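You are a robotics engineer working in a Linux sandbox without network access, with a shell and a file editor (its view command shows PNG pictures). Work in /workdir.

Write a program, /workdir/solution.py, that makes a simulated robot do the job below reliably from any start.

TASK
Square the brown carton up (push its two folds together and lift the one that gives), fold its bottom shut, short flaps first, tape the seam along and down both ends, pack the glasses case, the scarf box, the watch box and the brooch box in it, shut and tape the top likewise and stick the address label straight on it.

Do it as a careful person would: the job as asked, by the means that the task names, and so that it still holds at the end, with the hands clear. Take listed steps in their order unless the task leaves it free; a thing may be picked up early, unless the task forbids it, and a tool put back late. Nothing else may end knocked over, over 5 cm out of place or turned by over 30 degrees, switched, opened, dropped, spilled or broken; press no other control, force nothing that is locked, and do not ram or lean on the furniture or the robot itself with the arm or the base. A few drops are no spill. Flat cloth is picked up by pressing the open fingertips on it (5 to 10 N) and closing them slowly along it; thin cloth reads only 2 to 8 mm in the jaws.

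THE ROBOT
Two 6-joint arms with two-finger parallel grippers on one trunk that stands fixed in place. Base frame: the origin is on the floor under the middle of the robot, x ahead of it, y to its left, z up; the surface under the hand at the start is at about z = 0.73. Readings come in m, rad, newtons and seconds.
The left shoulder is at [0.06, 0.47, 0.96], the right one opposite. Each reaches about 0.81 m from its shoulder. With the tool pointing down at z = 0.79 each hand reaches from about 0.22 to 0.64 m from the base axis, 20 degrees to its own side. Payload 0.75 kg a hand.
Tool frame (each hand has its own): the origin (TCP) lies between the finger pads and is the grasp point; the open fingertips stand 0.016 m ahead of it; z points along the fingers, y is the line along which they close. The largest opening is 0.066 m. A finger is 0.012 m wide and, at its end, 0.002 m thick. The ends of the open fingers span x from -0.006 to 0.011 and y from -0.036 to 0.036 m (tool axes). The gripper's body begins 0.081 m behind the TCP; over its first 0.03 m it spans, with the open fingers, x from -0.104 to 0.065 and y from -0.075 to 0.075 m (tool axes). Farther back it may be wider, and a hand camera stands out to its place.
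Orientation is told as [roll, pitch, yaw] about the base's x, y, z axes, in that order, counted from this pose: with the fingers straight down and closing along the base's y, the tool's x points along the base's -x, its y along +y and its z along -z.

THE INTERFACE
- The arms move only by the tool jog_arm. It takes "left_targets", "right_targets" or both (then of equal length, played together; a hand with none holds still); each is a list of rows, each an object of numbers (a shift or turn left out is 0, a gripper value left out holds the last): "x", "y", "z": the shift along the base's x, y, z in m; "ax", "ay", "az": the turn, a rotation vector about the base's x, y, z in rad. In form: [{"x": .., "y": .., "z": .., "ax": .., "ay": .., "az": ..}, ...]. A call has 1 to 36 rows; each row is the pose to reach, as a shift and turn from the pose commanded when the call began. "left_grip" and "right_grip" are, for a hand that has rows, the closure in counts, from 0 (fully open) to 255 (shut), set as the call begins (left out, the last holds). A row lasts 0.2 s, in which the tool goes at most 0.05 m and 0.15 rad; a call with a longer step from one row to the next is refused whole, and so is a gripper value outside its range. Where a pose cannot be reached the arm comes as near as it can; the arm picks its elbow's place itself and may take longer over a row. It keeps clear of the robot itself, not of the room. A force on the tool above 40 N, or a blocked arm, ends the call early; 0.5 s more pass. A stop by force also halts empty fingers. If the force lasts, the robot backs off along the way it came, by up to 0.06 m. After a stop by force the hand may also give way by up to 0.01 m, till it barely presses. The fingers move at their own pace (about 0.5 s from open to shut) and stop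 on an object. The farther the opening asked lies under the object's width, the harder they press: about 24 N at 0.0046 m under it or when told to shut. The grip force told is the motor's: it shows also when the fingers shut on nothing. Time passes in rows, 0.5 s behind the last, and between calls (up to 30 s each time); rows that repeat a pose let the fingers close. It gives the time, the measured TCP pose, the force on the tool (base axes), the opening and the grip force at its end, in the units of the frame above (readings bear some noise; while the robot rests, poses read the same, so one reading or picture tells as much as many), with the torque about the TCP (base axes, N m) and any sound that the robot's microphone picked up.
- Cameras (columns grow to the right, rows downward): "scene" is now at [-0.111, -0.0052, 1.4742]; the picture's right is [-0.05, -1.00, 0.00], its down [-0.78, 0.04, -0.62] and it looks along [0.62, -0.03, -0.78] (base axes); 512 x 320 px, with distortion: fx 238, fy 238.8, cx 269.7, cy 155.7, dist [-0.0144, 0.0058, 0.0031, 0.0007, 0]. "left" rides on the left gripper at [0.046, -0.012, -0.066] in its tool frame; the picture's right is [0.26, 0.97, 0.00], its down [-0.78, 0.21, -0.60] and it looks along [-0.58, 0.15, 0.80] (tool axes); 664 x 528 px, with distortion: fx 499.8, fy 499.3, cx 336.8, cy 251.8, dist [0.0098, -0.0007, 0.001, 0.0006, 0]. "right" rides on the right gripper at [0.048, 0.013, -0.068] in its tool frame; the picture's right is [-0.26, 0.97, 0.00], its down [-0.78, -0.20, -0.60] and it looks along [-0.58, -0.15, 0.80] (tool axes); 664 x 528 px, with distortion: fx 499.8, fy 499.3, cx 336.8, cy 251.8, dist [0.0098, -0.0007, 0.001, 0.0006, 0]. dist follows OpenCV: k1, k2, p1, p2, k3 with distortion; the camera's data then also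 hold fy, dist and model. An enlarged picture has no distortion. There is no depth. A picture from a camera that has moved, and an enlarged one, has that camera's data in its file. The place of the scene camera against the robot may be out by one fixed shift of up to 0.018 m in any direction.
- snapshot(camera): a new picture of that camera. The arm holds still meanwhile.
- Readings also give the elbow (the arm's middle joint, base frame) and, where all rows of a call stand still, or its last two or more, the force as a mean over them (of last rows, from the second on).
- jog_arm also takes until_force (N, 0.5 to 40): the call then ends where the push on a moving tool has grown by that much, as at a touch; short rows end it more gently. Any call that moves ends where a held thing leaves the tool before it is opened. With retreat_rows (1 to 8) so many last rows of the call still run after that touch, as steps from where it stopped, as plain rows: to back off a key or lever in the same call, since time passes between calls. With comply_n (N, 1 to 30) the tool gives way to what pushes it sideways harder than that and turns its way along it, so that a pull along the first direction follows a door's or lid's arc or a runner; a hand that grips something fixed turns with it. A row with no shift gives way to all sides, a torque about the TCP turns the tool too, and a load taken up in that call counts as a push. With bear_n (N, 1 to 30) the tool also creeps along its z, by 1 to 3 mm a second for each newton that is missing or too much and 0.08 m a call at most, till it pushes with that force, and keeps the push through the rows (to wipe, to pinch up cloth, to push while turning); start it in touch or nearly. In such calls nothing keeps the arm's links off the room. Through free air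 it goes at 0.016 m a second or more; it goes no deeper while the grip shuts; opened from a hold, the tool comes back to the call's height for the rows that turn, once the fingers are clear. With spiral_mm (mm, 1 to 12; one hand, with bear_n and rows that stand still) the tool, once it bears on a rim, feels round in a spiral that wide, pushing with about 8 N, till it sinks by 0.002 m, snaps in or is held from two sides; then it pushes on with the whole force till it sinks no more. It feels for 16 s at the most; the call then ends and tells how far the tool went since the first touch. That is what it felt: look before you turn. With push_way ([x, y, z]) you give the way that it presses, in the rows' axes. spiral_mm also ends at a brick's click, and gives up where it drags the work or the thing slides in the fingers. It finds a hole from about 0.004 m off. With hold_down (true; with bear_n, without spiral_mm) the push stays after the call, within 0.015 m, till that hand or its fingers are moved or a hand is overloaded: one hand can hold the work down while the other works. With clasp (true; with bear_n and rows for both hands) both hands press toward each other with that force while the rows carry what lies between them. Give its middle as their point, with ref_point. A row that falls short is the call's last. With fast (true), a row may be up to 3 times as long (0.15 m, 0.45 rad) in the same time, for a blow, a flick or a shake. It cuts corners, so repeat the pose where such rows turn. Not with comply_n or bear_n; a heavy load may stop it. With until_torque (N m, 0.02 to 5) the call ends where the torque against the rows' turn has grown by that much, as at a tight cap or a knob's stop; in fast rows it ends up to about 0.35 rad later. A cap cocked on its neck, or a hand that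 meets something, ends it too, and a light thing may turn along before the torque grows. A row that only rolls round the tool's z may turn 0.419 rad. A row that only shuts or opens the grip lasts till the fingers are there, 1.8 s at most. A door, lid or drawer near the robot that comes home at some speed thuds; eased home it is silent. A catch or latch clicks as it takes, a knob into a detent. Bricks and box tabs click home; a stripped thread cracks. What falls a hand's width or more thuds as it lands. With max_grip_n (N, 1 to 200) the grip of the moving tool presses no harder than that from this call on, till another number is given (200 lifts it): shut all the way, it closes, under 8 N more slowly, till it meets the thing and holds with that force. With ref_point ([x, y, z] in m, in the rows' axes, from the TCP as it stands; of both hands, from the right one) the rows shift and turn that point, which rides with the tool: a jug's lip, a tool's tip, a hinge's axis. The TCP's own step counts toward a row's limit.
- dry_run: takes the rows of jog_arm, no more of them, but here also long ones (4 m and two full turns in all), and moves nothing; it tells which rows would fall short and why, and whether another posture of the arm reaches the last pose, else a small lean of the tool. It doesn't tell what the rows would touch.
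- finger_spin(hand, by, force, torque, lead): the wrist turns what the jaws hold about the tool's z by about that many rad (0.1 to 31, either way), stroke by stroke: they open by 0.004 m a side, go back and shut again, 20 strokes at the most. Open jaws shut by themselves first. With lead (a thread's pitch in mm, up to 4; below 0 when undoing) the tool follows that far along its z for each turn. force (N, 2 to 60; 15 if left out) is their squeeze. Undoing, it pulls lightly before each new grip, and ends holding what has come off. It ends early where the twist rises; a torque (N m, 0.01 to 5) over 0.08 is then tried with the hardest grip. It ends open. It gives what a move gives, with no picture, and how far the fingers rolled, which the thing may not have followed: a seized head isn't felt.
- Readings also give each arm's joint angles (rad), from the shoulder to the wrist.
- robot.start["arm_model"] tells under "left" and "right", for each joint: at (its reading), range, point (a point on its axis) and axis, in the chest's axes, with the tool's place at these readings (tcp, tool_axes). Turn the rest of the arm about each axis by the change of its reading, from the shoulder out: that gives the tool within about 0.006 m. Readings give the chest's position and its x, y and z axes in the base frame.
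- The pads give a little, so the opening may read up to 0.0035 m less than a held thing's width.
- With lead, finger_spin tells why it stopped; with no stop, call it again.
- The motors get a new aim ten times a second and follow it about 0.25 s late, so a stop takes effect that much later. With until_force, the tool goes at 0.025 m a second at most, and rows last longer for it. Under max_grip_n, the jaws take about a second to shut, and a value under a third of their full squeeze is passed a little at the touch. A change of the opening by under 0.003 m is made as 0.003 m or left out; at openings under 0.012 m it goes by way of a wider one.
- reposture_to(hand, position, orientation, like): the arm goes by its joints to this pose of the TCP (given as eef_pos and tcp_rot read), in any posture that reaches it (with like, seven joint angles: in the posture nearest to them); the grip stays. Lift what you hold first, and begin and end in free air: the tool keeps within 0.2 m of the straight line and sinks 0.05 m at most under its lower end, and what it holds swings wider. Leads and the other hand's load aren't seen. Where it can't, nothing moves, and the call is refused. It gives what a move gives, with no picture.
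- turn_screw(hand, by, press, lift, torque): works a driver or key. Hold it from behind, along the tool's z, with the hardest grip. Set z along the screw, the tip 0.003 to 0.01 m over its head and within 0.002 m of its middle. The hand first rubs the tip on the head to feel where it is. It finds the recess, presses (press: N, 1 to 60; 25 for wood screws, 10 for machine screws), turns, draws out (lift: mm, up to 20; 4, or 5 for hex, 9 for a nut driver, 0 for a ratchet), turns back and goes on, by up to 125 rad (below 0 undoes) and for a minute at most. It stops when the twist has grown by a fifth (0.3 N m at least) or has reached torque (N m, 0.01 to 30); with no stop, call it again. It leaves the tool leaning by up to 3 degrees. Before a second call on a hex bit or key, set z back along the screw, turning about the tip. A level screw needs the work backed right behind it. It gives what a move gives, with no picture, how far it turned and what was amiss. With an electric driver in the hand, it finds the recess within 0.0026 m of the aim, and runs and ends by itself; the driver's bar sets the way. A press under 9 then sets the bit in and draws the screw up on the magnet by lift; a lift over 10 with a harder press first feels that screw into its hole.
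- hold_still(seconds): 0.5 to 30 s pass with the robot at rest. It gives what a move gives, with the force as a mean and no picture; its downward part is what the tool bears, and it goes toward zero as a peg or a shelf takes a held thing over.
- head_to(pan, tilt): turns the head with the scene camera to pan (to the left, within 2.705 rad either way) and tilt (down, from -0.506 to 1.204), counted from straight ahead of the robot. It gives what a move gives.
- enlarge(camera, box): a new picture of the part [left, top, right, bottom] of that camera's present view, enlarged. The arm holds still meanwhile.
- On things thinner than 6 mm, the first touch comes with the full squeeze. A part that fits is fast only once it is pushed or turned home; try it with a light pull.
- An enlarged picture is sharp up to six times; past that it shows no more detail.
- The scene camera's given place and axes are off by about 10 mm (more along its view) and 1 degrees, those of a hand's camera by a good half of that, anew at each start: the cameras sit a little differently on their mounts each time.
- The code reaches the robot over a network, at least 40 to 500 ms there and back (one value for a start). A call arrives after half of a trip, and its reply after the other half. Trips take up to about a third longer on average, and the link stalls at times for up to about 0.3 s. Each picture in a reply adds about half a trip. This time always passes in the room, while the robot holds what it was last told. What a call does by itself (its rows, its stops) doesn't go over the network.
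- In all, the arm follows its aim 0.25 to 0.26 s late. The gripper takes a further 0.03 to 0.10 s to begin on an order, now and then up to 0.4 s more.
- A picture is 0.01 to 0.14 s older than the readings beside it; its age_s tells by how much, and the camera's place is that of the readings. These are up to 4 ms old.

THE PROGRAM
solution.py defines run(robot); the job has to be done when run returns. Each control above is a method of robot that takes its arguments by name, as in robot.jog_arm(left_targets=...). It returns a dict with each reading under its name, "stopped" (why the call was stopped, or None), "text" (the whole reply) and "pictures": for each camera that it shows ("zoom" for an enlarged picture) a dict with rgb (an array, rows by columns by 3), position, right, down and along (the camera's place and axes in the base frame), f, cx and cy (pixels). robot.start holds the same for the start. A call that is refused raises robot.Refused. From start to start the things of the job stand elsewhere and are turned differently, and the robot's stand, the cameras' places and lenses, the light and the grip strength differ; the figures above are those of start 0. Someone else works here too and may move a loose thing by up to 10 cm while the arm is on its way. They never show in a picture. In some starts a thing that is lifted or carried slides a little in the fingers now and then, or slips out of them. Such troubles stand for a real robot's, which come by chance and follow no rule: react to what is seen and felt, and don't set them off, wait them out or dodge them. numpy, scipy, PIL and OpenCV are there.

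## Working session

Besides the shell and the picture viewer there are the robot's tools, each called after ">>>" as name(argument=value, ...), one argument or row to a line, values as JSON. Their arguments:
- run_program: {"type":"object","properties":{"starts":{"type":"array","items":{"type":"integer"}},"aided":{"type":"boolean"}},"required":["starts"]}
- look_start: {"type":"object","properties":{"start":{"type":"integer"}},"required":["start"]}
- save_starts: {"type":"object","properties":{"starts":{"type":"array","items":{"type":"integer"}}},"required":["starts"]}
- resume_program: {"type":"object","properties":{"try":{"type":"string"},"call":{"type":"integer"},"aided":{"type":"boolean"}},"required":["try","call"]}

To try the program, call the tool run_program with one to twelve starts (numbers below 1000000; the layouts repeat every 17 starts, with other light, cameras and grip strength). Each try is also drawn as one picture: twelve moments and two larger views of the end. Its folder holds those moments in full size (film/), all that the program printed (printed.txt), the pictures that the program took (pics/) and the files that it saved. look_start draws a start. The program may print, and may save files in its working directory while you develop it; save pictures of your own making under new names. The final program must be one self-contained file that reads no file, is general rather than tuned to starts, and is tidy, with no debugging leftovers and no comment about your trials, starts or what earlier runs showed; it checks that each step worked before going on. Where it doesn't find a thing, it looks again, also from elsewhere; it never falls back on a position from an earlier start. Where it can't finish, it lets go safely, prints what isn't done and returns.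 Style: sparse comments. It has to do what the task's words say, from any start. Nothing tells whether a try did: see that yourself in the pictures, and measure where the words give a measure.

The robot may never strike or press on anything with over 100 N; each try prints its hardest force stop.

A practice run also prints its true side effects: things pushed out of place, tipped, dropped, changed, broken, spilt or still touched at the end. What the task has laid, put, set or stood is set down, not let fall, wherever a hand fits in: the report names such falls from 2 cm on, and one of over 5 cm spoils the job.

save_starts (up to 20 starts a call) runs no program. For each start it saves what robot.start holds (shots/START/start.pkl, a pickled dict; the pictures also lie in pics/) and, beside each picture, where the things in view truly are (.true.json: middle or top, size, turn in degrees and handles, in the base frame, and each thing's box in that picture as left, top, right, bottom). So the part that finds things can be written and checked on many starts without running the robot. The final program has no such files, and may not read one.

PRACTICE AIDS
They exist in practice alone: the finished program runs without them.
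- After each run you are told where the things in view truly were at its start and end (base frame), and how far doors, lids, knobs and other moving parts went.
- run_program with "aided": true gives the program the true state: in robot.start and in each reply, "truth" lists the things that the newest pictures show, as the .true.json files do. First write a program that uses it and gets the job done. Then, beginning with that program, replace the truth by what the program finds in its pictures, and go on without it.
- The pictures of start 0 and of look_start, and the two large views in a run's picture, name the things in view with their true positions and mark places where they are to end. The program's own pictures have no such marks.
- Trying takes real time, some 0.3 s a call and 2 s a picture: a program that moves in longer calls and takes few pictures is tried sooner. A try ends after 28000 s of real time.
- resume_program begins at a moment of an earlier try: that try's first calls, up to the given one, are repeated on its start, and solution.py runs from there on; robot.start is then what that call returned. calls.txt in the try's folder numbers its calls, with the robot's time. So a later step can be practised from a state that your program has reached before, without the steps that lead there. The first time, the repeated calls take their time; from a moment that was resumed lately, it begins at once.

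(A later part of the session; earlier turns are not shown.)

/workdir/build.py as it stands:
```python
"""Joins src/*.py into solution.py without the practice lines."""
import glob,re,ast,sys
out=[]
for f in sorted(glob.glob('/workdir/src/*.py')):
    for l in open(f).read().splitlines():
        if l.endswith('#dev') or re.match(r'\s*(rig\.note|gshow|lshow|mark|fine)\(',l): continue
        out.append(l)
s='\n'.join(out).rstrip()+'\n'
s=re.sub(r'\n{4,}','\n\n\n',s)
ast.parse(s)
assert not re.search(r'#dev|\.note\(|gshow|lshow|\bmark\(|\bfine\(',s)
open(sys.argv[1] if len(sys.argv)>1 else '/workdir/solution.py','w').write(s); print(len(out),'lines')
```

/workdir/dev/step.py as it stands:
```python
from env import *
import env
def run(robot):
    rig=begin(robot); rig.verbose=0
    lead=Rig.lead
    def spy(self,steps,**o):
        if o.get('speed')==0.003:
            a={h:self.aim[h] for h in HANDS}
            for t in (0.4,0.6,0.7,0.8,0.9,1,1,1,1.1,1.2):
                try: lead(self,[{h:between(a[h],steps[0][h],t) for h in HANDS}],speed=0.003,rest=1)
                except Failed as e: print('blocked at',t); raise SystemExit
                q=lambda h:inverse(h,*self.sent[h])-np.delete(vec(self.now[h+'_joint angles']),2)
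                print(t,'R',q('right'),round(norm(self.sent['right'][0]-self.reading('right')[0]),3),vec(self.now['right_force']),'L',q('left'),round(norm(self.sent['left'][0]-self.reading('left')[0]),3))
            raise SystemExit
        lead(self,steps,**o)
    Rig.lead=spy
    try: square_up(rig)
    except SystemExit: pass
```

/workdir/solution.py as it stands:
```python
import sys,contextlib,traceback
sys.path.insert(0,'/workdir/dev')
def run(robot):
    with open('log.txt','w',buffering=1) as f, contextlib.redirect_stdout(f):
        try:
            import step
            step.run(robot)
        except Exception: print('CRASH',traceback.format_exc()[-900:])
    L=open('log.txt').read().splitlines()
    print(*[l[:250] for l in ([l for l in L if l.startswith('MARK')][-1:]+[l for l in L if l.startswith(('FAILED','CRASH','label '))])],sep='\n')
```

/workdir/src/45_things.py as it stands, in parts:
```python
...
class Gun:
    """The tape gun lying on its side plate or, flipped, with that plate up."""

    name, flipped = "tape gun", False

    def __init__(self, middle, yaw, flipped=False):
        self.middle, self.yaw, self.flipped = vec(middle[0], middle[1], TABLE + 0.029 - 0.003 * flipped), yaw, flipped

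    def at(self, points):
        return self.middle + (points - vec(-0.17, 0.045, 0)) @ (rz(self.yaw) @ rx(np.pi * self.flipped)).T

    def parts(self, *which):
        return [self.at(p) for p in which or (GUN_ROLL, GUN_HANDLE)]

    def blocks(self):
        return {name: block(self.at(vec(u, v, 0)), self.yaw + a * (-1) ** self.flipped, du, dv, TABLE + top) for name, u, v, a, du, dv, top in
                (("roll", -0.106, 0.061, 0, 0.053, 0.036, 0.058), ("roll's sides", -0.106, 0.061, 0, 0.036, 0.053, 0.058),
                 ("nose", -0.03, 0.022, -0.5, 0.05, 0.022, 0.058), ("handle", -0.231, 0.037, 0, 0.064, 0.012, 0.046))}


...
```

```bash
cd /workdir && sed -i 's/    name, flipped = "tape gun", False/    name = "tape gun"/' src/45_things.py && cat src/70_pack.py src/80_label.py
```

```text
# Packing

SLOTS = {"glasses case": (-0.035, 0.034), "scarf box": (-0.042, -0.034), "watch box": (0.07, -0.034), "brooch box": (0.078, 0.034)}
ITEM_GRIP = 8
FLOOR = TABLE + 2 * BOARD


def item_grasp(item, turned, tilt):
    """The hand on an item, leaning by tilt toward its camera's side."""
    R = rz(item.yaw + turned + np.pi) @ DOWN @ ry(tilt)
    return item.middle + Z * (item.height - 0.012) - 0.008 * R[:, 2], R


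def fits(hand, pose, blocks, margin=0.004):
    """Whether the hand can come straight down to this pose."""
    return min(slack(hand, (pose[0] + Z * up, pose[1])) for up in (0, 0.07)) > 0.06 and clearance(hand, pose, blocks) > margin


def holds(item, blocks, hands=HANDS, tilts=sorted(range(-40, 35, 5), key=abs), margin=0.004):
    return ((hand, (turned, rad(tilt))) for tilt in tilts for turned in np.arange(0, 2 * np.pi, item.period) for hand in hands
            if fits(hand, item_grasp(item, turned, rad(tilt)), blocks, margin))


def packing_hold(item, blocks, margin=0.004):
    return next(holds(item, blocks, ["right"], (0, 10, 20)[::1 if item.length > 0.1 else -1], margin), None)


def relay(rig, item):
    """A hand, its hold and a free place for the item, from where the right hand can pack it."""
    blocks = rig.others("table", item.name)
    grips = list(holds(item, blocks))
    places = [item.moved((x, y), a) for x in np.arange(rig.edge + 0.035, 0.47, 0.02) for y in np.arange(-0.02, 0.17, 0.02)
              for a in np.arange(8) * np.pi / 8] if grips else []
    places.sort(key=lambda p: norm((p.middle - vec(rig.edge + 0.07, 0.06, TABLE)) * (1, 0.7, 0)))
    for place in places:
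        if place.skin()[:, 0].min() > rig.edge - 0.015 and gap_to_blocks(place.skin(), 0.016, blocks) > 0 and packing_hold(place, blocks, 0.01):
            for (hand, hold), flip in itertools.product(grips, (0, np.pi)):
                if fits(hand, item_grasp(place, hold[0] + flip, hold[1]), blocks, 0.006):
                    return hand, hold, item.moved(place.middle, place.yaw + flip)
    return None


def dragging(item, turned, tilt, move, share=0.0, up=0.0):
    """Both fingertips on an item's top, toward its trailing side, so that it does not tip."""
    point = item.middle + move * share - unit(move) * 0.007 + Z * (item.height + up)
    return tip_at(point, rz(item.yaw + turned + np.pi / 2) @ DOWN @ ry(tilt))


def freeing(rig, items):
    """An item, a hand, its hold and a short drag after which the item can be taken."""
    for (far, margin), item in itertools.product(((0.03, 0.01), (0.05, 0.01), (0.08, 0.008), (0.12, 0.005), (0.05, 0.004)), items):
        blocks, skin = rig.others("table", item.name), item.skin()
        for move in sorted(RING * far, key=lambda m: m[0] + 0.3 * m[1]):
            gaps = [gap_to_blocks(skin + move * t, 0, blocks) for t in np.linspace(0, 1, 6)]
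            if min(gaps) > min(gaps[0], 0.004) - 0.002 and item.middle[0] + move[0] > rig.edge + 0.04 \
                    and any(holds(item.moved(item.middle + move, item.yaw), blocks, margin=margin)):
                for tilt, turned, hand in itertools.product(rad((0, 10, -10, 15, -15, 20, -20)), (0, np.pi), HANDS):
                    if all(fits(hand, dragging(item, turned, tilt, move, t), blocks, 0.002) for t in (0, 1)):
                        return item, hand, (turned, tilt, move)
    return None


def hover_over(rig, hand, item, grasp, opening):
    """Brings the hand over an item. Gives the item as the hand's camera sees it, if the grasp still fits there."""
    rig.park(HANDS[1 - HANDS.index(hand)])
    for _ in range(3):
        p, R = grasp(item)
        rig.go(hand, (p + Z * 0.06, R), grip=opening)
        view = rig.look(hand)
        found = item_evidence(rig, view, item.name)
        seen = fit_item(view, found, item, 0.003, stay=40)[0]
        print("   hover", ((seen.middle - item.middle)[:2] * 1000).round(1), np.degrees(seen.yaw - item.yaw).round(1), vec(edge_match(view, found, seen.parts())).round(2))  #dev
        if min(edge_match(view, found, seen.parts()) - vec(0.85, 0.1)) < 0:
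            seen = find_item(rig, item.name, item.middle, [hand])
            seen = seen.moved(seen.middle, item.yaw + wrap(seen.yaw - item.yaw, item.period))
        if apart(keep(rig, seen), item) < 0.008:
            return seen
        if seen.size != item.size or not fits(hand, grasp(seen), rig.others("table", item.name), 0):
            break
        item = seen
    rig.park(hand)
    return None


def drag_free(rig, item, hand, hold):
    def tips(share, up=0.0, press=0.0):
        p, R = dragging(item, *hold, share, up)
        return pressing(hand, (p, R), (unit(hold[2]) * 0.4 * share - Z) * press, p + 0.016 * R[:, 2])

    item = hover_over(rig, hand, item, lambda seen: dragging(seen, *hold), item.length * 0.45)
    if item:
        rig.line(hand, tips(0, 0.01), speed=0.02)
        rig.settle(hand)
        rig.line(hand, tips(0), tips(0, 0, 4), tips(1, 0, 4), speed=0.007, rest=2)
        rig.note("dragged")
        rig.line(hand, tips(1), tips(1, 0.06), speed=0.012)


def corners_in_hand(item, hold):
    p, R = item_grasp(item, *hold)
    return (slab(item.middle, item.yaw, item.length, item.width, TABLE, TABLE + item.height) - p) @ R


def slot_pose(box, item, hold):
    """The hand leans away from the walls: the long things go to the near end and the small ones to the far end."""
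    along, across = SLOTS[item.name]
    small = along > 0
    R = turn(box.along * rad(12) * np.sign(across)) @ rz(box.yaw + np.pi * small) @ DOWN @ ry(max(hold[1], rad(21) * small))
    corners = corners_in_hand(item, hold) @ R.T
    point = box.at(along, across) - corners.mean(0)
    return vec(point[0], point[1], FLOOR + 0.004 - corners[:, 2].min()), R


def holding(rig, hand):
    return len(rig.load[hand]) > 0 and rig.width(hand) > 0.012


def take(rig, hand, item, hold):
    """Tells whether the item is in the hand."""
    item = hover_over(rig, hand, item, lambda seen: item_grasp(seen, *hold), FULL)
    if not item:
        return False
    p, R = item_grasp(item, *hold)
    rig.line(hand, (p + Z * 0.03, R), speed=0.02)
    rig.settle(hand, within=0.0015)
    rig.line(hand, (p, R), speed=0.01, rest=1)
    rig.note("touch")
    if rig.pose(hand)[0][2] > p[2] + 0.007 or abs(rig.grip(hand, 0, rest=8, max_grip_n=ITEM_GRIP) - item.width) > 0.007:
        rig.grip(hand, FULL)
        rig.line(hand, (p + Z * 0.07, R), speed=0.02)
        rig.park(hand)
        return False
    corners = corners_in_hand(item, hold)
    rig.load[hand] = [np.c_[[corners[[0, 1, 4, 5]].mean(0), corners.mean(0), corners[[2, 3, 6, 7]].mean(0)], np.full(3, 0.03)]]
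    del rig.blocks[item.name]
    rig.line(hand, (p + Z * 0.07, R), speed=0.015)
    rig.note("lifted")
    return True


def let_go(rig, hand, item):
    if not holding(rig, hand):
        raise Failed(f"the {item.name} has left the hand")
    rig.grip(hand, min(item.width + 0.009, FULL), rest=3)
    rig.load[hand] = ()


def put_down(rig, hand, place, hold):
    p, R = item_grasp(place, *hold)
    rig.go(hand, (p + Z * 0.07, R), pace=0.7)
    rig.line(hand, (p + Z * 0.015, R), speed=0.015)
    rig.settle(hand)
    rig.line(hand, (p + Z * 0.001, R), speed=0.008)
    let_go(rig, hand, keep(rig, place))
    rig.line(hand, (p + Z * 0.07, R), speed=0.02)


def put_in(rig, item, hold):
    def over(box):
        p, R = slot_pose(box, item, hold)
        inward = box.at(0, 0) - box.at(*(SLOTS[item.name] * vec(0.4, 0.7)))
        return vec(p[0], p[1], box.rim + FLAP + 0.06) + inward, R

    box = approach(rig.things["carton"], lambda b: rig.go("right", over(b), pace=0.7), lambda b: find_box(rig, b))
    (high, _), (p, R) = over(box), slot_pose(box, item, hold)
    rig.line("right", (high - Z * 0.02, R), speed=0.015)
    rig.settle("right")
    rig.line("right", (high - Z * 0.09, R), (p + Z * 0.05, R), speed=0.015)
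    rig.settle("right")
    rig.line("right", (p, R), speed=0.008, rest=1)
    rig.note("in")
    if rig.pose("right")[0][2] > p[2] + 0.015:
        raise Failed(f"the {item.name} does not go down into the carton")
    let_go(rig, "right", item)
    del rig.things[item.name]
    rig.line("right", (p + Z * 0.04, R), (high - Z * 0.09, R), (high, R), speed=0.02)
    rig.note("out")


def carry(rig, item, hand, hold, place=None):
    """Takes an item to a place on the table or into the carton; after a hitch it is tried again or set back."""
    if not take(rig, hand, item, hold):
        return
    for goal in (place, place, item):
        try:
            return put_down(rig, hand, goal, hold) if goal else put_in(rig, item, hold)
        except Failed as trouble:
            if not holding(rig, hand):
                raise
            print("Carrying on:", trouble)
            rig.resync(hand)
            rig.shift(hand, Z * max(0.97 - rig.aim[hand][0][2], 0), speed=0.02)
    raise Failed(f"the {item.name} cannot be set down")


def seen_inside(rig, name):
    box = rig.things["carton"]
    inside = [slab(box.middle, box.yaw, LONG, SHORT, TABLE, box.rim)]
    view = rig.peer("right", box.at(0, 0, -WALL), [box.at(*at) for at in ((0, 0, 0.22), (-0.03, -0.03, 0.22), (0, -0.06, 0.25))])
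    rig.park("right")
    return bool(view and patches(view, item_evidence(rig, view, name) * outline(view, inside), FLOOR + 0.03, 0.0008))


def items_left(rig):
    """Looks for the items that have not been packed. One that has slipped from the hand may lie in the carton."""
    view = rig.zoom(vec(0.43, 0.1, TABLE), 3)
    for name in [n for n in ITEMS if n in rig.things]:
        item = spot_item(rig, view, name)
        if item:
            keep(rig, item)
        elif name not in rig.blocks and seen_inside(rig, name):
            del rig.things[name]
        else:
            find_item(rig, name, rig.things[name].middle, HANDS)
    return sorted((rig.things[n] for n in ITEMS if n in rig.things), key=lambda i: norm(i.middle - vec(rig.edge + 0.04, 0.05, TABLE)))


def pack_next(rig, items):
    """Only the right hand reaches into the carton, so far items are first set nearer, and hemmed ones are first drawn free."""
    for item in items:
        plan = packing_hold(item, rig.others("table", item.name))
        if plan:
            print("pack", item.name, np.degrees(plan[1]))  #dev
            return carry(rig, item, *plan)
    for item in items:
        plan = relay(rig, item)
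        if plan:
            print("relay", item.name, plan[0], np.degrees(plan[1]), plan[2].middle, np.degrees(plan[2].yaw))  #dev
            carry(rig, item, *plan)
            return rig.park(plan[0])
    plan = freeing(rig, items)
    if plan:
        print("drag", plan[0].name, plan[1], plan[2][2][:2] * 100)  #dev
        drag_free(rig, *plan)
        return rig.park(*HANDS)
    box, aside = rig.things["carton"], free_place(rig, 0.39, -0.32, 0, LOW_RIM)
    if apart(box, aside) < 0.03:
        raise Failed("there is no way to take the " + " or the ".join(i.name for i in items))
    print("slide", "aside")  #dev
    return slide(rig, box, aside, (-1, 0))


def pack(rig):
    for _ in range(20):
        items = items_left(rig)
        if not items:
            return
        try:
            pack_next(rig, items)
        except Failed as trouble:
            print("Packing on:", trouble)
            rig.note("trouble")
            rig.withdraw(*HANDS)
    raise Failed("the items cannot all be taken")


# Labelling

LABEL = "address label"
LABEL_ASIDE = 0.04


def label_pinch(label, skew, back=0.0, up=0.0):
    """The left hand with its jaws over and under the near end of a level label, whose cross axis stays level in them."""
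    R = rz(label.yaw) @ ry(rad(28)) @ rz(skew) @ facing(X, Y)
    p, R = tip_at(label.middle - heading(label.yaw) * (label.length / 2 - 0.013 + back) + Z * (label.height + up), R)
    return p - R[:, 0] * 0.0025, R


def label_place(box):
    return Item(LABEL, box.at(0, LABEL_ASIDE), box.yaw, (*SIZES[LABEL][:2], box.rim + BOARD - TABLE))


def peel_label(rig, skew):
    """Takes the label by its overhanging end and lifts it off its feeder."""
    for up in (-0.002, 0, -0.004):
        label = approach(rig.things[LABEL], lambda seen: rig.go("left", label_pinch(seen, skew, 0.05, 0.005), grip=0.03),
                         lambda seen: find_item(rig, LABEL, seen.middle, ["left"]))
        rig.line("left", label_pinch(label, skew, 0.025, up), speed=0.02)
        rig.settle("left", within=0.001)
        rig.line("left", label_pinch(label, skew, 0, up), speed=0.01, rest=1)
        rig.grip("left", 0, rest=5, max_grip_n=200)
        lshow(rig, "shut")
        rig.line("left", label_pinch(label, skew, 0, 0.03), label_pinch(label, skew, 0.01, 0.1), speed=0.01)
        rig.load["left"] = [vec([(0, -0.03, 0.06, 0.05)])]
        lshow(rig, "up")
        rig.go("left", label_pinch(label_place(rig.things["carton"]), skew, -0.028, 0.1), pace=0.6)
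        view = rig.zoom(label.middle, 4)
        if item_evidence(rig, view, LABEL)[outline(view, label.parts()) > 0].mean() < 0:
            return
        rig.load["left"] = ()
    raise Failed("the label does not come off its feeder")


def stick_label(rig):
    def press(along, up, force=0.0):
        point = place.middle + box.along * along + Z * (place.height + up)
        return pressing("right", tip_at(point, facing(-Z, box.along)), -Z * force, point)

    def lay(back, up):
        return label_pinch(place, skew, back, up)

    label, box = find_item(rig, LABEL, rig.things[LABEL].middle, HANDS), find_box(rig, rig.things["carton"], free=HANDS)
    skew = max(rad(np.arange(-25, 6, 5)), key=lambda s: min(slack("left", label_pinch(at, s, *off)) for at in (label, label_place(box))
                                                            for off in ((0, 0), (0.05, 0), (0, 0.1))))
    print("skew", np.degrees(skew))  #dev
    peel_label(rig, skew)
    box = find_box(rig, box)
    place = label_place(box)
    rig.line("left", lay(-0.028, 0.075), speed=0.01)
    rig.settle("left", within=0.001)
    rig.line("left", lay(-0.026, 0.062), lay(-0.016, 0.045), lay(-0.005, 0.025), lay(0, 0.008), speed=0.005, rest=1)
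    rig.go("right", press(0.04, 0.04), grip=0.045)
    rig.settle("right")
    rig.line("right", press(0.04, 0), press(0.04, 0, 6), speed=0.008, rest=3)
    lshow(rig, "pressed")
    rig.line("left", lay(0, 0.012), grip=0.008, rest=3)
    rig.load["left"] = ()
    rig.line("left", lay(0.03, 0.012), speed=0.005, rest=1)
    rig.line("left", lay(0.05, 0.06), speed=0.02)
    rig.park("left")
    for along in (0.02, 0, -0.02, -0.04):
        rig.line("right", press(along + 0.02, 0.008), press(along, 0.008), press(along, 0), press(along, 0, 6), speed=0.01, rest=2)
    rig.line("right", press(-0.04, 0), press(-0.04, 0.06), speed=0.02)
    rig.park("right")
    lshow(rig, "done")
    place = label_place(find_box(rig, box))
    view = rig.zoom(place.middle + Z * place.height, 5)
    seen, (alike, _), _ = fit_item(view, item_evidence(rig, view, LABEL), place)
    print("label", alike, (seen.middle - place.middle) * 1000, np.degrees(seen.yaw - place.yaw))  #dev
    if alike < 0.8 or abs(seen.yaw - place.yaw) > rad(5):
        raise Failed("the label does not lie flat and straight on the carton")
```

```bash
cd /workdir && cat src/30_calibration.py src/40_seeing.py
```

```text
# Calibration: joint offsets and camera mounts from what all three cameras see of the table

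SURVEY = {"left": vec((0.11, -0.28, 2.42, 1.01, 1.16, -0.3), (1.33, 0.92, 0.89, -1.2, 1.72, -1.37),
                      (1.33, -0.1, 2.16, -1.02, 1.24, -0.49), (1.03, 0.3, 1.93, -1.6, 0.4, -0.43),
                      (0.45, 0.44, 1.44, 0.97, 0.75, 2.37), (1.12, 0.69, 0.96, 0.1, 1.03, 1.13)),
          "right": vec((0.27, 0.72, 1.27, 1.14, 1.66, 0.23), (0.22, -0.51, 2.61, 1.64, 0.7, 0.59),
                       (-0.1, 0.04, 1.79, 0.41, 1.62, -0.64), (0.82, 0.27, 1.62, -0.2, 0.86, -1.31),
                       (1.17, 0.93, 0.92, -1.23, 1.67, -1.93), (1.38, 0.33, 1.81, -1.51, 0.72, -2.12))}


def survey(rig, shift):
    rig.now = rig.robot.head_to(pan=-0.15, tilt=0.87)
    rig.park(*HANDS)
    views = [rig.zoom(vec(0.48, y, TABLE), 3.3) for y in (0.12, -0.33)]
    for hand in HANDS:
        for q in SURVEY[hand]:
            rig.go(hand, forward(hand, q - shift * vec(0, 1, 0, 0, 0, 0)), grip=FULL)
            views.append(rig.look(hand))
        rig.park(hand)
    return views


def landmarks(view):
    """Spots of a picture, found in its view from above: their rays in camera axes, places and descriptors."""
    grid = plane(vec(0.8, 0.45, 0.745), -X * 0.001, -Y * 0.001, 600, 1100)
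    grey = view.sample(grid, cv2.cvtColor(view.rgb, cv2.COLOR_RGB2GRAY))
    usable = view.sees(grid, 6) & (np.linalg.norm(grid - view.place, axis=-1) < view.focal[0] * 0.0016)
    grey = np.clip(grey * (150 / max(np.median(grey[usable]), 20)), 0, 255).astype(np.uint8)
    usable = cv2.erode(usable.astype(np.uint8), np.ones((11, 11), np.uint8))
    sift = cv2.SIFT_create(900, contrastThreshold=0.008)
    spots = {k.pt: k for k in sift.detect(grey, usable) if k.size < 22}
    for k in spots.values():
        k.angle = 0
    spots, looks = sift.compute(grey, list(spots.values()))
    if not spots:
        return np.zeros((0, 3)), np.zeros((0, 3)), np.zeros((0, 128))
    uv = vec([k.pt for k in spots]) - 0.25
    places = grid[0, 0] - 0.001 * (uv[:, 1:] * X + uv[:, :1] * Y)
    rays = (places - view.place) @ view.axes
    return rays / np.linalg.norm(rays, axis=1)[:, None], places, np.sqrt(looks / looks.sum(1)[:, None])


def match_views(views):
    """Pairs of rays that may show the same spot, as view numbers and rays."""
    found = [landmarks(v) for v in views]
    pairs = []
    for i, (rays_a, places_a, looks_a) in enumerate(found):
        for j, (rays_b, places_b, looks_b) in enumerate(found[:i]):
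            if min(len(rays_a), len(rays_b)) < 3 or views[i].name == views[j].name == "scene":
                continue
            d = np.sqrt(np.maximum(2 - 2 * looks_a @ looks_b.T, 0))
            d[np.linalg.norm(places_a[:, None, :2] - places_b[:, :2], axis=-1) > 0.09] = 0.7
            best, two = d.argmin(1), np.partition(d, 1, axis=1)
            for a in np.flatnonzero((two[:, 0] < 0.75 * two[:, 1]) & (two[:, 0] < 0.42) & (d.argmin(0)[best] == np.arange(len(best)))):
                pairs.append(((i, a), (j, best[a])))
    return found, pairs


def calibrate(rig, views):
    """Fits the offsets. Gives the places of the spots that agree."""
    found, pairs = match_views(views)
    spread = np.r_[[0.015, 0.012, 0.012, 0.04, 0.03, 0.06] * 2, ([0.005] * 3 + [0.01] * 3) * 2, [0.015] * 3, [0.02] * 3]

    def unpack(x):
        x = (x * spread).reshape(5, 6)
        return dict(zip(HANDS, x[:2])), dict(zip(HANDS + ("scene",), x[2:]))

    def misses(x, track, view, ray):
        offset, askew = unpack(x)
        cameras = [rig.camera(v.name, v.given, offset.get(v.name), askew[v.name]) for v in views]
        origin = vec([c[0] for c in cameras])[view]
        way = np.einsum("nij,nj->ni", vec([c[1] for c in cameras])[view], ray)
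        across = np.eye(3) - way[:, :, None] * way[:, None]
        lhs, rhs = np.tile(np.diag([0, 0, 1e-4]), (track.max() + 1, 1, 1)), np.tile(1e-4 * 0.75 * Z, (track.max() + 1, 1))
        np.add.at(lhs, track, across)
        np.add.at(rhs, track, np.einsum("nij,nj->ni", across, origin))
        points = np.linalg.solve(lhs, rhs[..., None])[track, :, 0]
        return np.einsum("nij,nj->ni", across, points - origin), points

    def listed(tracks):
        rows = [(t, i, found[i][0][a]) for t, spots in enumerate(tracks) for i, a in spots]
        return [np.array(column) for column in zip(*rows)]

    def agreeing(tracks, x, limit, band):
        data = listed(tracks)
        miss, points = misses(x, *data)
        bad = set(data[0][(np.linalg.norm(miss, axis=1) > limit) | (abs(points[:, 2] - 0.775) > band)])
        return [t for k, t in enumerate(tracks) if k not in bad]

    def fit(tracks, x, scale):
        data = listed(tracks)

        def residuals(x):
            miss = misses(x, *data)[0] / scale
            size = (miss ** 2).sum(1, keepdims=True) + 1e-12
            return np.r_[(miss * np.sqrt(np.log1p(size) / size)).ravel() * 0.5, x]
        return least_squares(residuals, x, max_nfev=12).x

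    x = np.zeros(len(spread))
    for limit, band, scale in ((0.02, 0.12, 0.004), (0.006, 0.08, 0.0015), (0.002, 0.07, 0.0007)):
        kept = agreeing(pairs, x, limit, band) if pairs else []
        if len(kept) < 60:
            return None
        x = fit(kept, x, scale)
    group = {}
    for a, b in agreeing(pairs, x, 0.001, 0.065):
        joined = group.get(a, {a}) | group.get(b, {b})
        group.update(dict.fromkeys(joined, joined))
    tracks = agreeing([sorted(t) for t in {frozenset(t) for t in group.values()}], x, 0.003, 0.065)
    x = fit(tracks, x, 0.0006)
    rig.offset, rig.askew = unpack(x)
    realign(rig, views)
    return misses(x, *listed(tracks))[1]


def realign(rig, views):
    for h in HANDS:
        rig.aim[h] = rig.pose(h)
    for view in views + [rig.overview]:
        view.place, view.axes = rig.camera(view.name, view.given)


def level(rig, views, spots, tops):
    """Raises the frame so that the spots on these blocks' tops are as high as they should be."""
    errors = []
    for top in tops:
        local = (spots - vec(top[0], top[1], top[5])) @ rz(top[2])
        errors += list(local[(abs(local) < (top[3], top[4], 0.012)).all(1), 2])
    if len(errors) > 20:
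        rig.rise = -Z * np.median(errors)
        realign(rig, views)


# Seeing: a thing is a set of convex parts, and it is where their outline covers most of its colour

# log(red / green) and log(blue / green), counted from those of the table
TINTS = {"table": (0, 0), "carton": (0.1, -0.12), "tape": (0.31, -0.68), "red": (0.9, 0.1), "white": (-0.13, 0.21),
         "glasses case": (-0.86, 0.18), "scarf box": (0.02, -0.69), "watch box": (-0.36, 0.61), "brooch box": (0.19, 0.28)}


def tint(rgb):
    r, g, b = np.moveaxis(np.log(rgb.astype(np.float32) + 4), -1, 0)
    return np.stack([r - g, b - g, np.maximum(np.maximum(r, g), b)], -1)


def table_tint(views):
    """The table is the palest of the large warm areas."""
    grid = plane(vec(0.3, -0.6, TABLE), X * 0.006, Y * 0.006, 65, 170)
    t = np.vstack([tint(v.sample(grid)[v.sees(grid)]) for v in views])
    t = t[(abs(t[:, 0] - 0.18) < 0.2) & (abs(t[:, 0] - t[:, 1] - 0.5) < 0.3) & (t[:, 2] > 4.3)]
    warmth = t[:, 0] - t[:, 1]
    mode = np.percentile(warmth, 25)
    for _ in range(6):
        near = abs(warmth - mode) < 0.07
        mode = np.median(warmth[near])
    return np.median(t[near], 0)


def card_mix(rig, view):
    """The mix of the two tints that grain and shade change least, so that it tells card from table."""
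    t = tint(cv2.GaussianBlur(view.rgb, (0, 0), 0.7)) - rig.table_tint[view.name]
    return cv2.GaussianBlur(t[..., 0] + 0.45 * t[..., 1], (0, 0), 1).astype(np.float32)


def card_contrast(rig, view):
    """The mix of the flat carton, which is the only large thing of its colour."""
    mix = view.sample(plane(vec(0.3, -0.42, TABLE), X * 0.004, Y * 0.004, 70, 100), card_mix(rig, view))
    return np.clip(np.median(np.r_[0.05, mix[(mix > 0.03) & (mix < 0.1)]]), 0.04, 0.075)


def evidence(rig, view, colours, against=None):
    """For each pixel: 1 for these colours, -1 for those against them and 0 for the rest, the robot and the floor."""
    if view.shares is None:
        t = tint(cv2.GaussianBlur(view.rgb, (0, 0), 0.7)) - rig.table_tint[view.name]
        d = np.linalg.norm(t[:, :, None, :2] - vec(list(TINTS.values())).astype(np.float32), axis=-1)
        shares = np.exp((d.min(-1, keepdims=True) - d) / 0.04)
        shares /= shares.sum(-1, keepdims=True)
        card = 0.5 + 0.5 * np.tanh((card_mix(rig, view) / rig.contrast - 0.54) / 0.2)
        shares[..., :2] = shares[..., :2].sum(-1, keepdims=True) * np.dstack([1 - card, card])
        grey = (d[..., list(TINTS).index("white")] < 0.25) & (t[..., 2] < -0.6)
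        dark = cv2.dilate((grey | (t[..., 2] < -1.5)).astype(np.uint8), np.ones((3, 3), np.uint8))
        view.shares = dict(zip(TINTS, np.moveaxis(shares * (1 - dark[..., None]), -1, 0)))
        for pale in ("table", "white"):
            view.shares[pale] *= np.clip((t[..., 2] + 0.8) / 0.25, 0, 1)
    against = [c for c in TINTS if c not in colours] if against is None else against
    found = sum(view.shares[c] for c in colours) - sum(view.shares[c] for c in against)
    if "carton" in colours:
        x = np.linspace(rig.edge + 0.002, rig.edge - 0.15, 2)
        found[outline(view, [vec([(a, b, TABLE) for a in x for b in (-0.7, 0.4)])]) > 0] = 0
    return found.astype(np.float32)


def outline(view, parts):
    mask = np.zeros(view.rgb.shape[:2], np.uint8)
    uv = np.round(view.pixel(np.vstack(parts)) * 16).astype(np.int32)
    for points in np.split(uv, np.cumsum([len(p) for p in parts])[:-1]):
        cv2.fillConvexPoly(mask, cv2.convexHull(points), 1, shift=4)
    return mask


def fit(layers, start, spread, rounds=18, stay=0.0):
    """Layers are (view, evidence, shape). Gives the shapes' parameters that cover most evidence."""
    def worth(x):
        parts = {shape: shape(x) for _, _, shape in layers}
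        total = 0.0
        for view, found, shape in layers:
            total += cv2.sumElems(cv2.copyTo(found, outline(view, parts[shape])))[0] * view.weight
        return total - stay * (((x - start) / spread) ** 2).sum()

    start, spread, rng = vec(start), vec(spread), np.random.default_rng(0)
    mean, scatter = start, np.eye(len(start))
    weights = np.log(12.5 / np.arange(1, 13)) / np.log(12.5 / np.arange(1, 13)).sum()
    for _ in range(rounds):
        steps = rng.standard_normal((20 + len(start), len(start))) @ np.linalg.cholesky(scatter).T
        steps = np.vstack([steps, -steps])
        best = steps[np.argsort([-worth(mean + s * spread) for s in steps])[:12]]
        mean, scatter = mean + weights @ best * spread, 0.35 * scatter + 0.65 * (best.T * weights) @ best
    return mean


def likeness(view, found, parts):
    """How well an outline and the evidence agree, from 0 to 1, and which share of the outline is in view."""
    inside = outline(view, parts)
    reach = 2 * int(np.sqrt(inside.sum()) * 0.08 + 2) + 1
    ring = cv2.dilate(inside, np.ones((reach, reach), np.uint8)) > inside
    hit, miss, spill = found[inside > 0].clip(0).sum(), -found[inside > 0].clip(None, 0).sum(), found[ring].clip(0).sum()
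    return hit / (hit + miss + spill + 1), (hit + miss) / (inside.sum() + 1) * view.sees(np.vstack(parts), 0).mean()


def edge_match(view, found, parts):
    """Which share of an outline has the colour just inside and not just outside, and which share of it can be judged."""
    pixels = view.focal[0] / norm(np.vstack(parts).mean(0) - view.place)
    inside = outline(view, parts)
    depth = (cv2.distanceTransform(inside, cv2.DIST_L2, 3) - cv2.distanceTransform(1 - inside, cv2.DIST_L2, 3)) / pixels
    votes = (found * np.sign(depth))[(abs(depth) > 0.003) & (abs(depth) < 0.012)]
    return votes.clip(0).sum() / (abs(votes).sum() + 1), abs(votes).sum() / (len(votes) + 1) * view.sees(np.vstack(parts), 0).mean()


def patches(view, found, height, least):
    """The middles, at this height, of the patches of a colour that are at least so many square metres large."""
    mask = cv2.morphologyEx((found > 0.3).astype(np.uint8), cv2.MORPH_OPEN, np.ones((3, 3), np.uint8))
    _, _, stats, middles = cv2.connectedComponentsWithStats(mask)
    out = []
    for area, uv in sorted(zip(stats[1:, 4], middles[1:].tolist()), reverse=True):
        ray = view.axes @ np.r_[(uv - view.middle) / view.focal, 1]
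        depth = (height - view.place[2]) / ray[2]
        if depth > 0 and area * (depth / view.focal[0]) ** 2 > least:
            out.append(view.place + ray * depth)
    return out


def prism(corners, *offsets):
    return np.vstack([vec(corners) + o for o in offsets])


def slab(middle, yaw, length, width, low, high):
    corners = [middle[:2] + (heading(yaw) * a * length + heading(yaw + np.pi / 2) * b * width)[:2] / 2 for a in (-1, 1) for b in (-1, 1)]
    return prism(np.c_[corners, np.zeros(4)], Z * low, Z * high)


def table_edge(rig, view):
    """How near the table comes, as far as it is seen."""
    grid = plane(vec(0.15, -0.55, TABLE), X * 0.002, Y * 0.01, 130, 100)
    bright = tint(view.rgb)[..., 2] - rig.table_tint[view.name][2] > -0.45
    bare = view.sample(grid, evidence(rig, view, ["table"]) * bright) > 0.3
    share = (bare & view.sees(grid)).sum(1) / np.maximum(view.sees(grid).sum(1), 1)
    return 0.15 + 0.002 * np.argmax(share > 0.3)
```

```bash
cd /workdir && printf 'import job\ndef run(robot):\n    job.run(robot)\n' > dev/step.py && cp -r src src_115 && python build.py && python -c "import solution; print(len(solution.STEPS))" && grep -n "print(" solution.py && awk 'length>150' solution.py | wc -l
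```

```text
2362 lines
13
1335:            print("Squaring again:", trouble)
1722:            print("Taking the tape gun again:", trouble)
2146:            print("Carrying on:", trouble)
2203:            print("Packing on:", trouble)
2351:            print("Trouble:", trouble)
2360:            print("Not done:", "; ".join(name for name, _ in STEPS[n:]))
2362:    print("The carton is packed, taped and labelled.")
0
```

```bash
cd /workdir && wc -l solution.py && head -5 solution.py && ls runs | tail -3 && grep -c "MOST_LAG" solution.py
```

```text
2362 solution.py
"""Squares, folds, tapes, packs and labels a carton with two arms."""
import contextlib
import itertools

import cv2
113_start47
114_start44
115_start43
2
```

>>> run_program(
  starts=[48,49,50,51,52,53,54,55,56,57,58,59],
  aided=false,
)

```text
start 48: the program ran to its end; ended at 1130 s after 617 calls; force stops 0; side effects: watch box was let fall 2 cm into its place; picture: runs/116_start48/film.png
truly, at the start (base frame, m): brown carton middle [0.446, -0.089, 0.732], turned -91.0 degrees; glasses case middle [0.403, 0.155, 0.748], turned -89.0 degrees; brown carton inside top [0.402, -0.088, 0.818], turned -91.0 degrees; scarf box middle [0.5, 0.124, 0.745], turned -100.0 degrees; watch box middle [0.316, 0.108, 0.75], turned 19.0 degrees; brooch box middle [0.373, 0.298, 0.744], turned 133.0 degrees; address label middle [0.637, 0.143, 0.805], turned -112.0 degrees; brown carton left bottom flap middle [0.357, -0.052, 0.739], turned to 0.0 degrees (shut 90.0, open 0.0); brown carton front bottom flap middle [0.352, -0.087, 0.732], turned to 0.0 degrees (shut 90.0, open 0.0); brown carton left wall middle [0.447, -0.054, 0.739], turned to 2.0 degrees (shut 90.0, open 0.0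); brown carton back bottom flap middle [0.349, -0.257, 0.742], turned to 0.0 degrees (shut 90.0, open 0.0); brown carton back wall middle [0.443, -0.259, 0.742], turned to 178.0 degrees (shut 90.0, open 0.0); brown carton left top flap middle [0.537, -0.055, 0.739], turned to 0.0 degrees (shut 90.0, open 0.0); brown carton front top flap middle [0.54, -0.091, 0.732], turned to 0.0 degrees (shut 90.0, open 0.0); brown carton back top flap middle [0.537, -0.26, 0.742], turned to 0.0 degrees (shut 90.0, open 0.0); phone bridge middle [0.517, 0.345, 0.747], turned -90.0 degrees
truly, at the end (base frame, m): brown carton middle [0.392, -0.232, 0.782], turned 154.0 degrees; brooch box middle [0.524, -0.155, 0.751], turned -30.0 degrees; address label middle [0.445, -0.116, 0.835], turned -116.0 degrees; battery pack middle [0.342, 0.54, 0.753], turned -86.0 degrees; side rail middle [0.517, 0.512, 0.747], turned -90.0 degrees; light bar middle [0.517, 0.461, 0.752], turned 0.0 degrees; side rail middle [0.517, 0.562, 0.747], turned -90.0 degrees; purple turntable middle [0.332, 0.705, 0.739], turned -90.0 degrees; light bar middle [0.517, 0.409, 0.752], turned 0.0 degrees; bar rest middle [0.517, 0.45, 0.736], turned -90.0 degrees; orange t-shirt middle [0.54, -0.759, 0.76], its own corners (two of the hem, then the upper outer ends) [[0.553, -0.793, 0.737], [0.557, -0.766, 0.731], [0.625, -0.701, 0.731], [0.439, -0.787, 0.731]], the middle of its top edge [0.522, -0.715, 0.732], 21% lying open; phone bridge middle [0.517, 0.345, 0.747], turned -90.0 degrees; red tape gun middle [0.541, -0.451, 0.759], turned 21.0 degrees
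truly, parts that move: brown carton left bottom flap turns from 90 (shut) to 0 (open) degrees: 0 at the start, 0 to 148 on the way, 89.7 at the end; brown carton front bottom flap turns from 90 (shut) to 0 (open) degrees: 0 at the start, -0.6 to 90.3 on the way, 90 at the end; brown carton left wall turns from 90 (shut) to 0 (open) degrees: 2 at the start, 2 to 135 on the way, 88.1 at the end; brown carton back bottom flap turns from 90 (shut) to 0 (open) degrees: 0 at the start, -0.2 to 90.3 on the way, 90 at the end; brown carton back wall turns from 90 (shut) to 0 (open) degrees: 178 at the start, 45 to 178 on the way, 91.9 at the end; brown carton left top flap turns from 90 (shut) to 0 (open) degrees: 0 at the start, 0 to 126.2 on the way, 90 at the end; brown carton front top flap turns from 90 (shut) to 0 (open) degrees: 0 at the start, -82.5 to 90.3 on the way, 90 at the end; brown carton back top flap turns from 90 (shut) to 0 (open) degrees: 0 at the start, -82.8 to 90.3 on the way, 90.2 at the end
The carton is packed, taped and labelled.

start 49: the program ran to its end; ended at 1072 s after 605 calls; force stops 0; side effects: none; picture: runs/116_start49/film.png
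truly, at the start (base frame, m): brown carton middle [0.487, -0.145, 0.732], turned -90.0 degrees; glasses case middle [0.453, 0.105, 0.748], turned -89.0 degrees; brown carton inside top [0.442, -0.145, 0.818], turned -90.0 degrees; scarf box middle [0.55, 0.125, 0.745], turned 77.0 degrees; watch box middle [0.379, 0.24, 0.75], turned 13.0 degrees; brooch box middle [0.364, 0.044, 0.744], turned -54.0 degrees; address label middle [0.65, 0.115, 0.805], turned -90.0 degrees; brown carton left bottom flap middle [0.397, -0.11, 0.739], turned to 0.0 degrees (shut 90.0, open 0.0); phone bridge middle [0.567, 0.295, 0.747], turned -90.0 degrees; brown carton front bottom flap middle [0.393, -0.145, 0.732], turned to 0.0 degrees (shut 90.0, open 0.0); brown carton left wall middle [0.487, -0.11, 0.739], turned to 2.0 degrees (shut 90.0, open 0.0); label feeder middle [0.676, 0.115, 0.767], turned -90.0 degrees; light bar middle [0.567, 0.359, 0.752], turned 0.0 degrees; brown carton back bottom flap middle [0.393, -0.315, 0.742], turned to 0.0 degrees (shut 90.0, open 0.0); brown carton left top flap middle [0.577, -0.11, 0.739], turned to 0.0 degrees (shut 90.0, open 0.0); brown carton back wall middle [0.487, -0.315, 0.742], turned to 178.0 degrees (shut 90.0, open 0.0)
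truly, at the end (base frame, m): brown carton middle [0.395, -0.233, 0.782], turned 157.0 degrees; brown carton inside top [0.429, -0.153, 0.738], turned 157.0 degrees; scarf box middle [0.371, -0.17, 0.752], turned 158.0 degrees; address label middle [0.447, -0.114, 0.835], turned -112.0 degrees; battery pack middle [0.392, 0.49, 0.753], turned -86.0 degrees; purple turntable middle [0.382, 0.655, 0.739], turned -90.0 degrees; red tape gun middle [0.51, -0.566, 0.759], turned 10.0 degrees; side rail middle [0.567, 0.512, 0.747], turned -90.0 degrees; side rail middle [0.567, 0.462, 0.747], turned -90.0 degrees; light bar middle [0.567, 0.411, 0.752], turned 0.0 degrees; bar rest middle [0.567, 0.4, 0.736], turned -90.0 degrees; light bar middle [0.567, 0.359, 0.752], turned 0.0 degrees; orange t-shirt middle [0.59, -0.809, 0.76], its own corners (two of the hem, then the upper outer ends) [[0.603, -0.843, 0.737], [0.607, -0.816, 0.731], [0.675, -0.751, 0.731], [0.489, -0.837, 0.731]], the middle of its top edge [0.572, -0.765, 0.732], 21% lying open; phone bridge middle [0.567, 0.295, 0.747], turned -90.0 degrees
truly, parts that move: brown carton left bottom flap turns from 90 (shut) to 0 (open) degrees: 0 at the start, 0 to 148.1 on the way, 89.7 at the end; brown carton front bottom flap turns from 90 (shut) to 0 (open) degrees: 0 at the start, -4 to 90.3 on the way, 90 at the end; brown carton left wall turns from 90 (shut) to 0 (open) degrees: 2 at the start, 2 to 135 on the way, 88.4 at the end; brown carton back bottom flap turns from 90 (shut) to 0 (open) degrees: 0 at the start, -5.6 to 90.3 on the way, 90 at the end; brown carton left top flap turns from 90 (shut) to 0 (open) degrees: 0 at the start, -1.5 to 126.2 on the way, 90 at the end; brown carton back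 wall turns from 90 (shut) to 0 (open) degrees: 178 at the start, 45 to 178 on the way, 91.6 at the end; brown carton right bottom flap turns from 90 (shut) to 0 (open) degrees: -0 at the start, -0 to 148.3 on the way, 89.7 at the end; brown carton front top flap turns from 90 (shut) to 0 (open) degrees: 0 at the start, -83.6 to 90.3 on the way, 90.1 at the end
The carton is packed, taped and labelled.

start 50: the program ran to its end; ended at 1190 s after 753 calls; force stops 0; side effects: none; picture: runs/116_start50/film.png
truly, at the start (base frame, m): brown carton middle [0.487, -0.145, 0.732], turned -90.0 degrees; glasses case middle [0.426, 0.251, 0.748], turned -81.0 degrees; brown carton inside top [0.442, -0.145, 0.818], turned -90.0 degrees; scarf box middle [0.557, 0.106, 0.745], turned 91.0 degrees; watch box middle [0.367, 0.055, 0.75], turned -88.0 degrees; brooch box middle [0.339, 0.245, 0.744], turned 41.0 degrees; address label middle [0.65, 0.115, 0.805], turned -90.0 degrees; brown carton left bottom flap middle [0.397, -0.11, 0.739], turned to 0.0 degrees (shut 90.0, open 0.0); brown carton front bottom flap middle [0.393, -0.145, 0.732], turned to 0.0 degrees (shut 90.0, open 0.0); brown carton back bottom flap middle [0.393, -0.315, 0.742], turned to 0.0 degrees (shut 90.0, open 0.0); brown carton left wall middle [0.487, -0.11, 0.739], turned to 2.0 degrees (shut 90.0, open 0.0); brown carton back wall middle [0.487, -0.315, 0.742], turned to 178.0 degrees (shut 90.0, open 0.0); brown carton left top flap middle [0.577, -0.11, 0.739], turned to 0.0 degrees (shut 90.0, open 0.0); brown carton front top flap middle [0.581, -0.145, 0.732], turned to 0.0 degrees (shut 90.0, open 0.0); phone bridge middle [0.567, 0.295, 0.747],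 turned -90.0 degrees; brown carton back top flap middle [0.581, -0.315, 0.742], turned to 0.0 degrees (shut 90.0, open 0.0)
truly, at the end (base frame, m): brown carton middle [0.361, -0.252, 0.866], turned -23.0 degrees; glasses case middle [0.426, 0.251, 0.748], turned -81.0 degrees; brown carton inside top [0.395, -0.172, 0.911], turned -23.0 degrees; scarf box middle [0.557, 0.106, 0.745], turned 91.0 degrees; watch box middle [0.367, 0.056, 0.75], turned -88.0 degrees; brooch box middle [0.339, 0.245, 0.744], turned 41.0 degrees; address label middle [0.65, 0.115, 0.805], turned -90.0 degrees; battery pack middle [0.392, 0.49, 0.753], turned -86.0 degrees; purple turntable middle [0.382, 0.655, 0.739], turned -90.0 degrees; red tape gun middle [0.504, -0.567, 0.759], turned 10.0 degrees; side rail middle [0.567, 0.512, 0.747], turned -90.0 degrees; side rail middle [0.567, 0.462, 0.747], turned -90.0 degrees; light bar middle [0.567, 0.411, 0.752], turned 0.0 degrees; bar rest middle [0.567, 0.4, 0.736], turned -90.0 degrees; light bar middle [0.567, 0.359, 0.752], turned 0.0 degrees; orange t-shirt middle [0.59, -0.809, 0.76], its own corners (two of the hem, then the upper outer ends) [[0.603, -0.843, 0.737], [0.607, -0.816, 0.731], [0.675, -0.751, 0.731], [0.489, -0.837, 0.731]], the middle of its top edge [0.572, -0.765, 0.732], 21% lying open
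truly, parts that move: brown carton left bottom flap turns from 90 (shut) to 0 (open) degrees: 0 at the start, 0 to 148 on the way, 90.2 at the end; brown carton front bottom flap turns from 90 (shut) to 0 (open) degrees: 0 at the start, -0.5 to 90.3 on the way, 90.3 at the end; brown carton back bottom flap turns from 90 (shut) to 0 (open) degrees: 0 at the start, 0 to 90.3 on the way, 90.3 at the end; brown carton left wall turns from 90 (shut) to 0 (open) degrees: 2 at the start, 2 to 135 on the way, 87.8 at the end; brown carton back wall turns from 90 (shut) to 0 (open) degrees: 178 at the start, 45 to 178 on the way, 92.2 at the end; brown carton left top flap turns from 90 (shut) to 0 (open) degrees: 0 at the start, 0 to 0 on the way, -0 at the end; brown carton front top flap turns from 90 (shut) to 0 (open) degrees: 0 at the start, -0.1 to 4.5 on the way, 2.1 at the end; brown carton back top flap turns from 90 (shut) to 0 (open) degrees: 0 at the start, -2.8 to 3.9 on the way, -0.2 at the end
Trouble: the tape gun is not seen in the hand
Trouble: the roller does not come to bear on the carton
Trouble: the tape does not cover the seam and both ends
Not done: shut and tape the bottom; turn it upright; spread the top's long flaps; pack the four things; turn it for taping; fold the top's short flaps; shut and tape the top; stick the label on

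start 51: the program ran to its end; ended at 1034 s after 603 calls; force stops 0; side effects: none; picture: runs/116_start51/film.png
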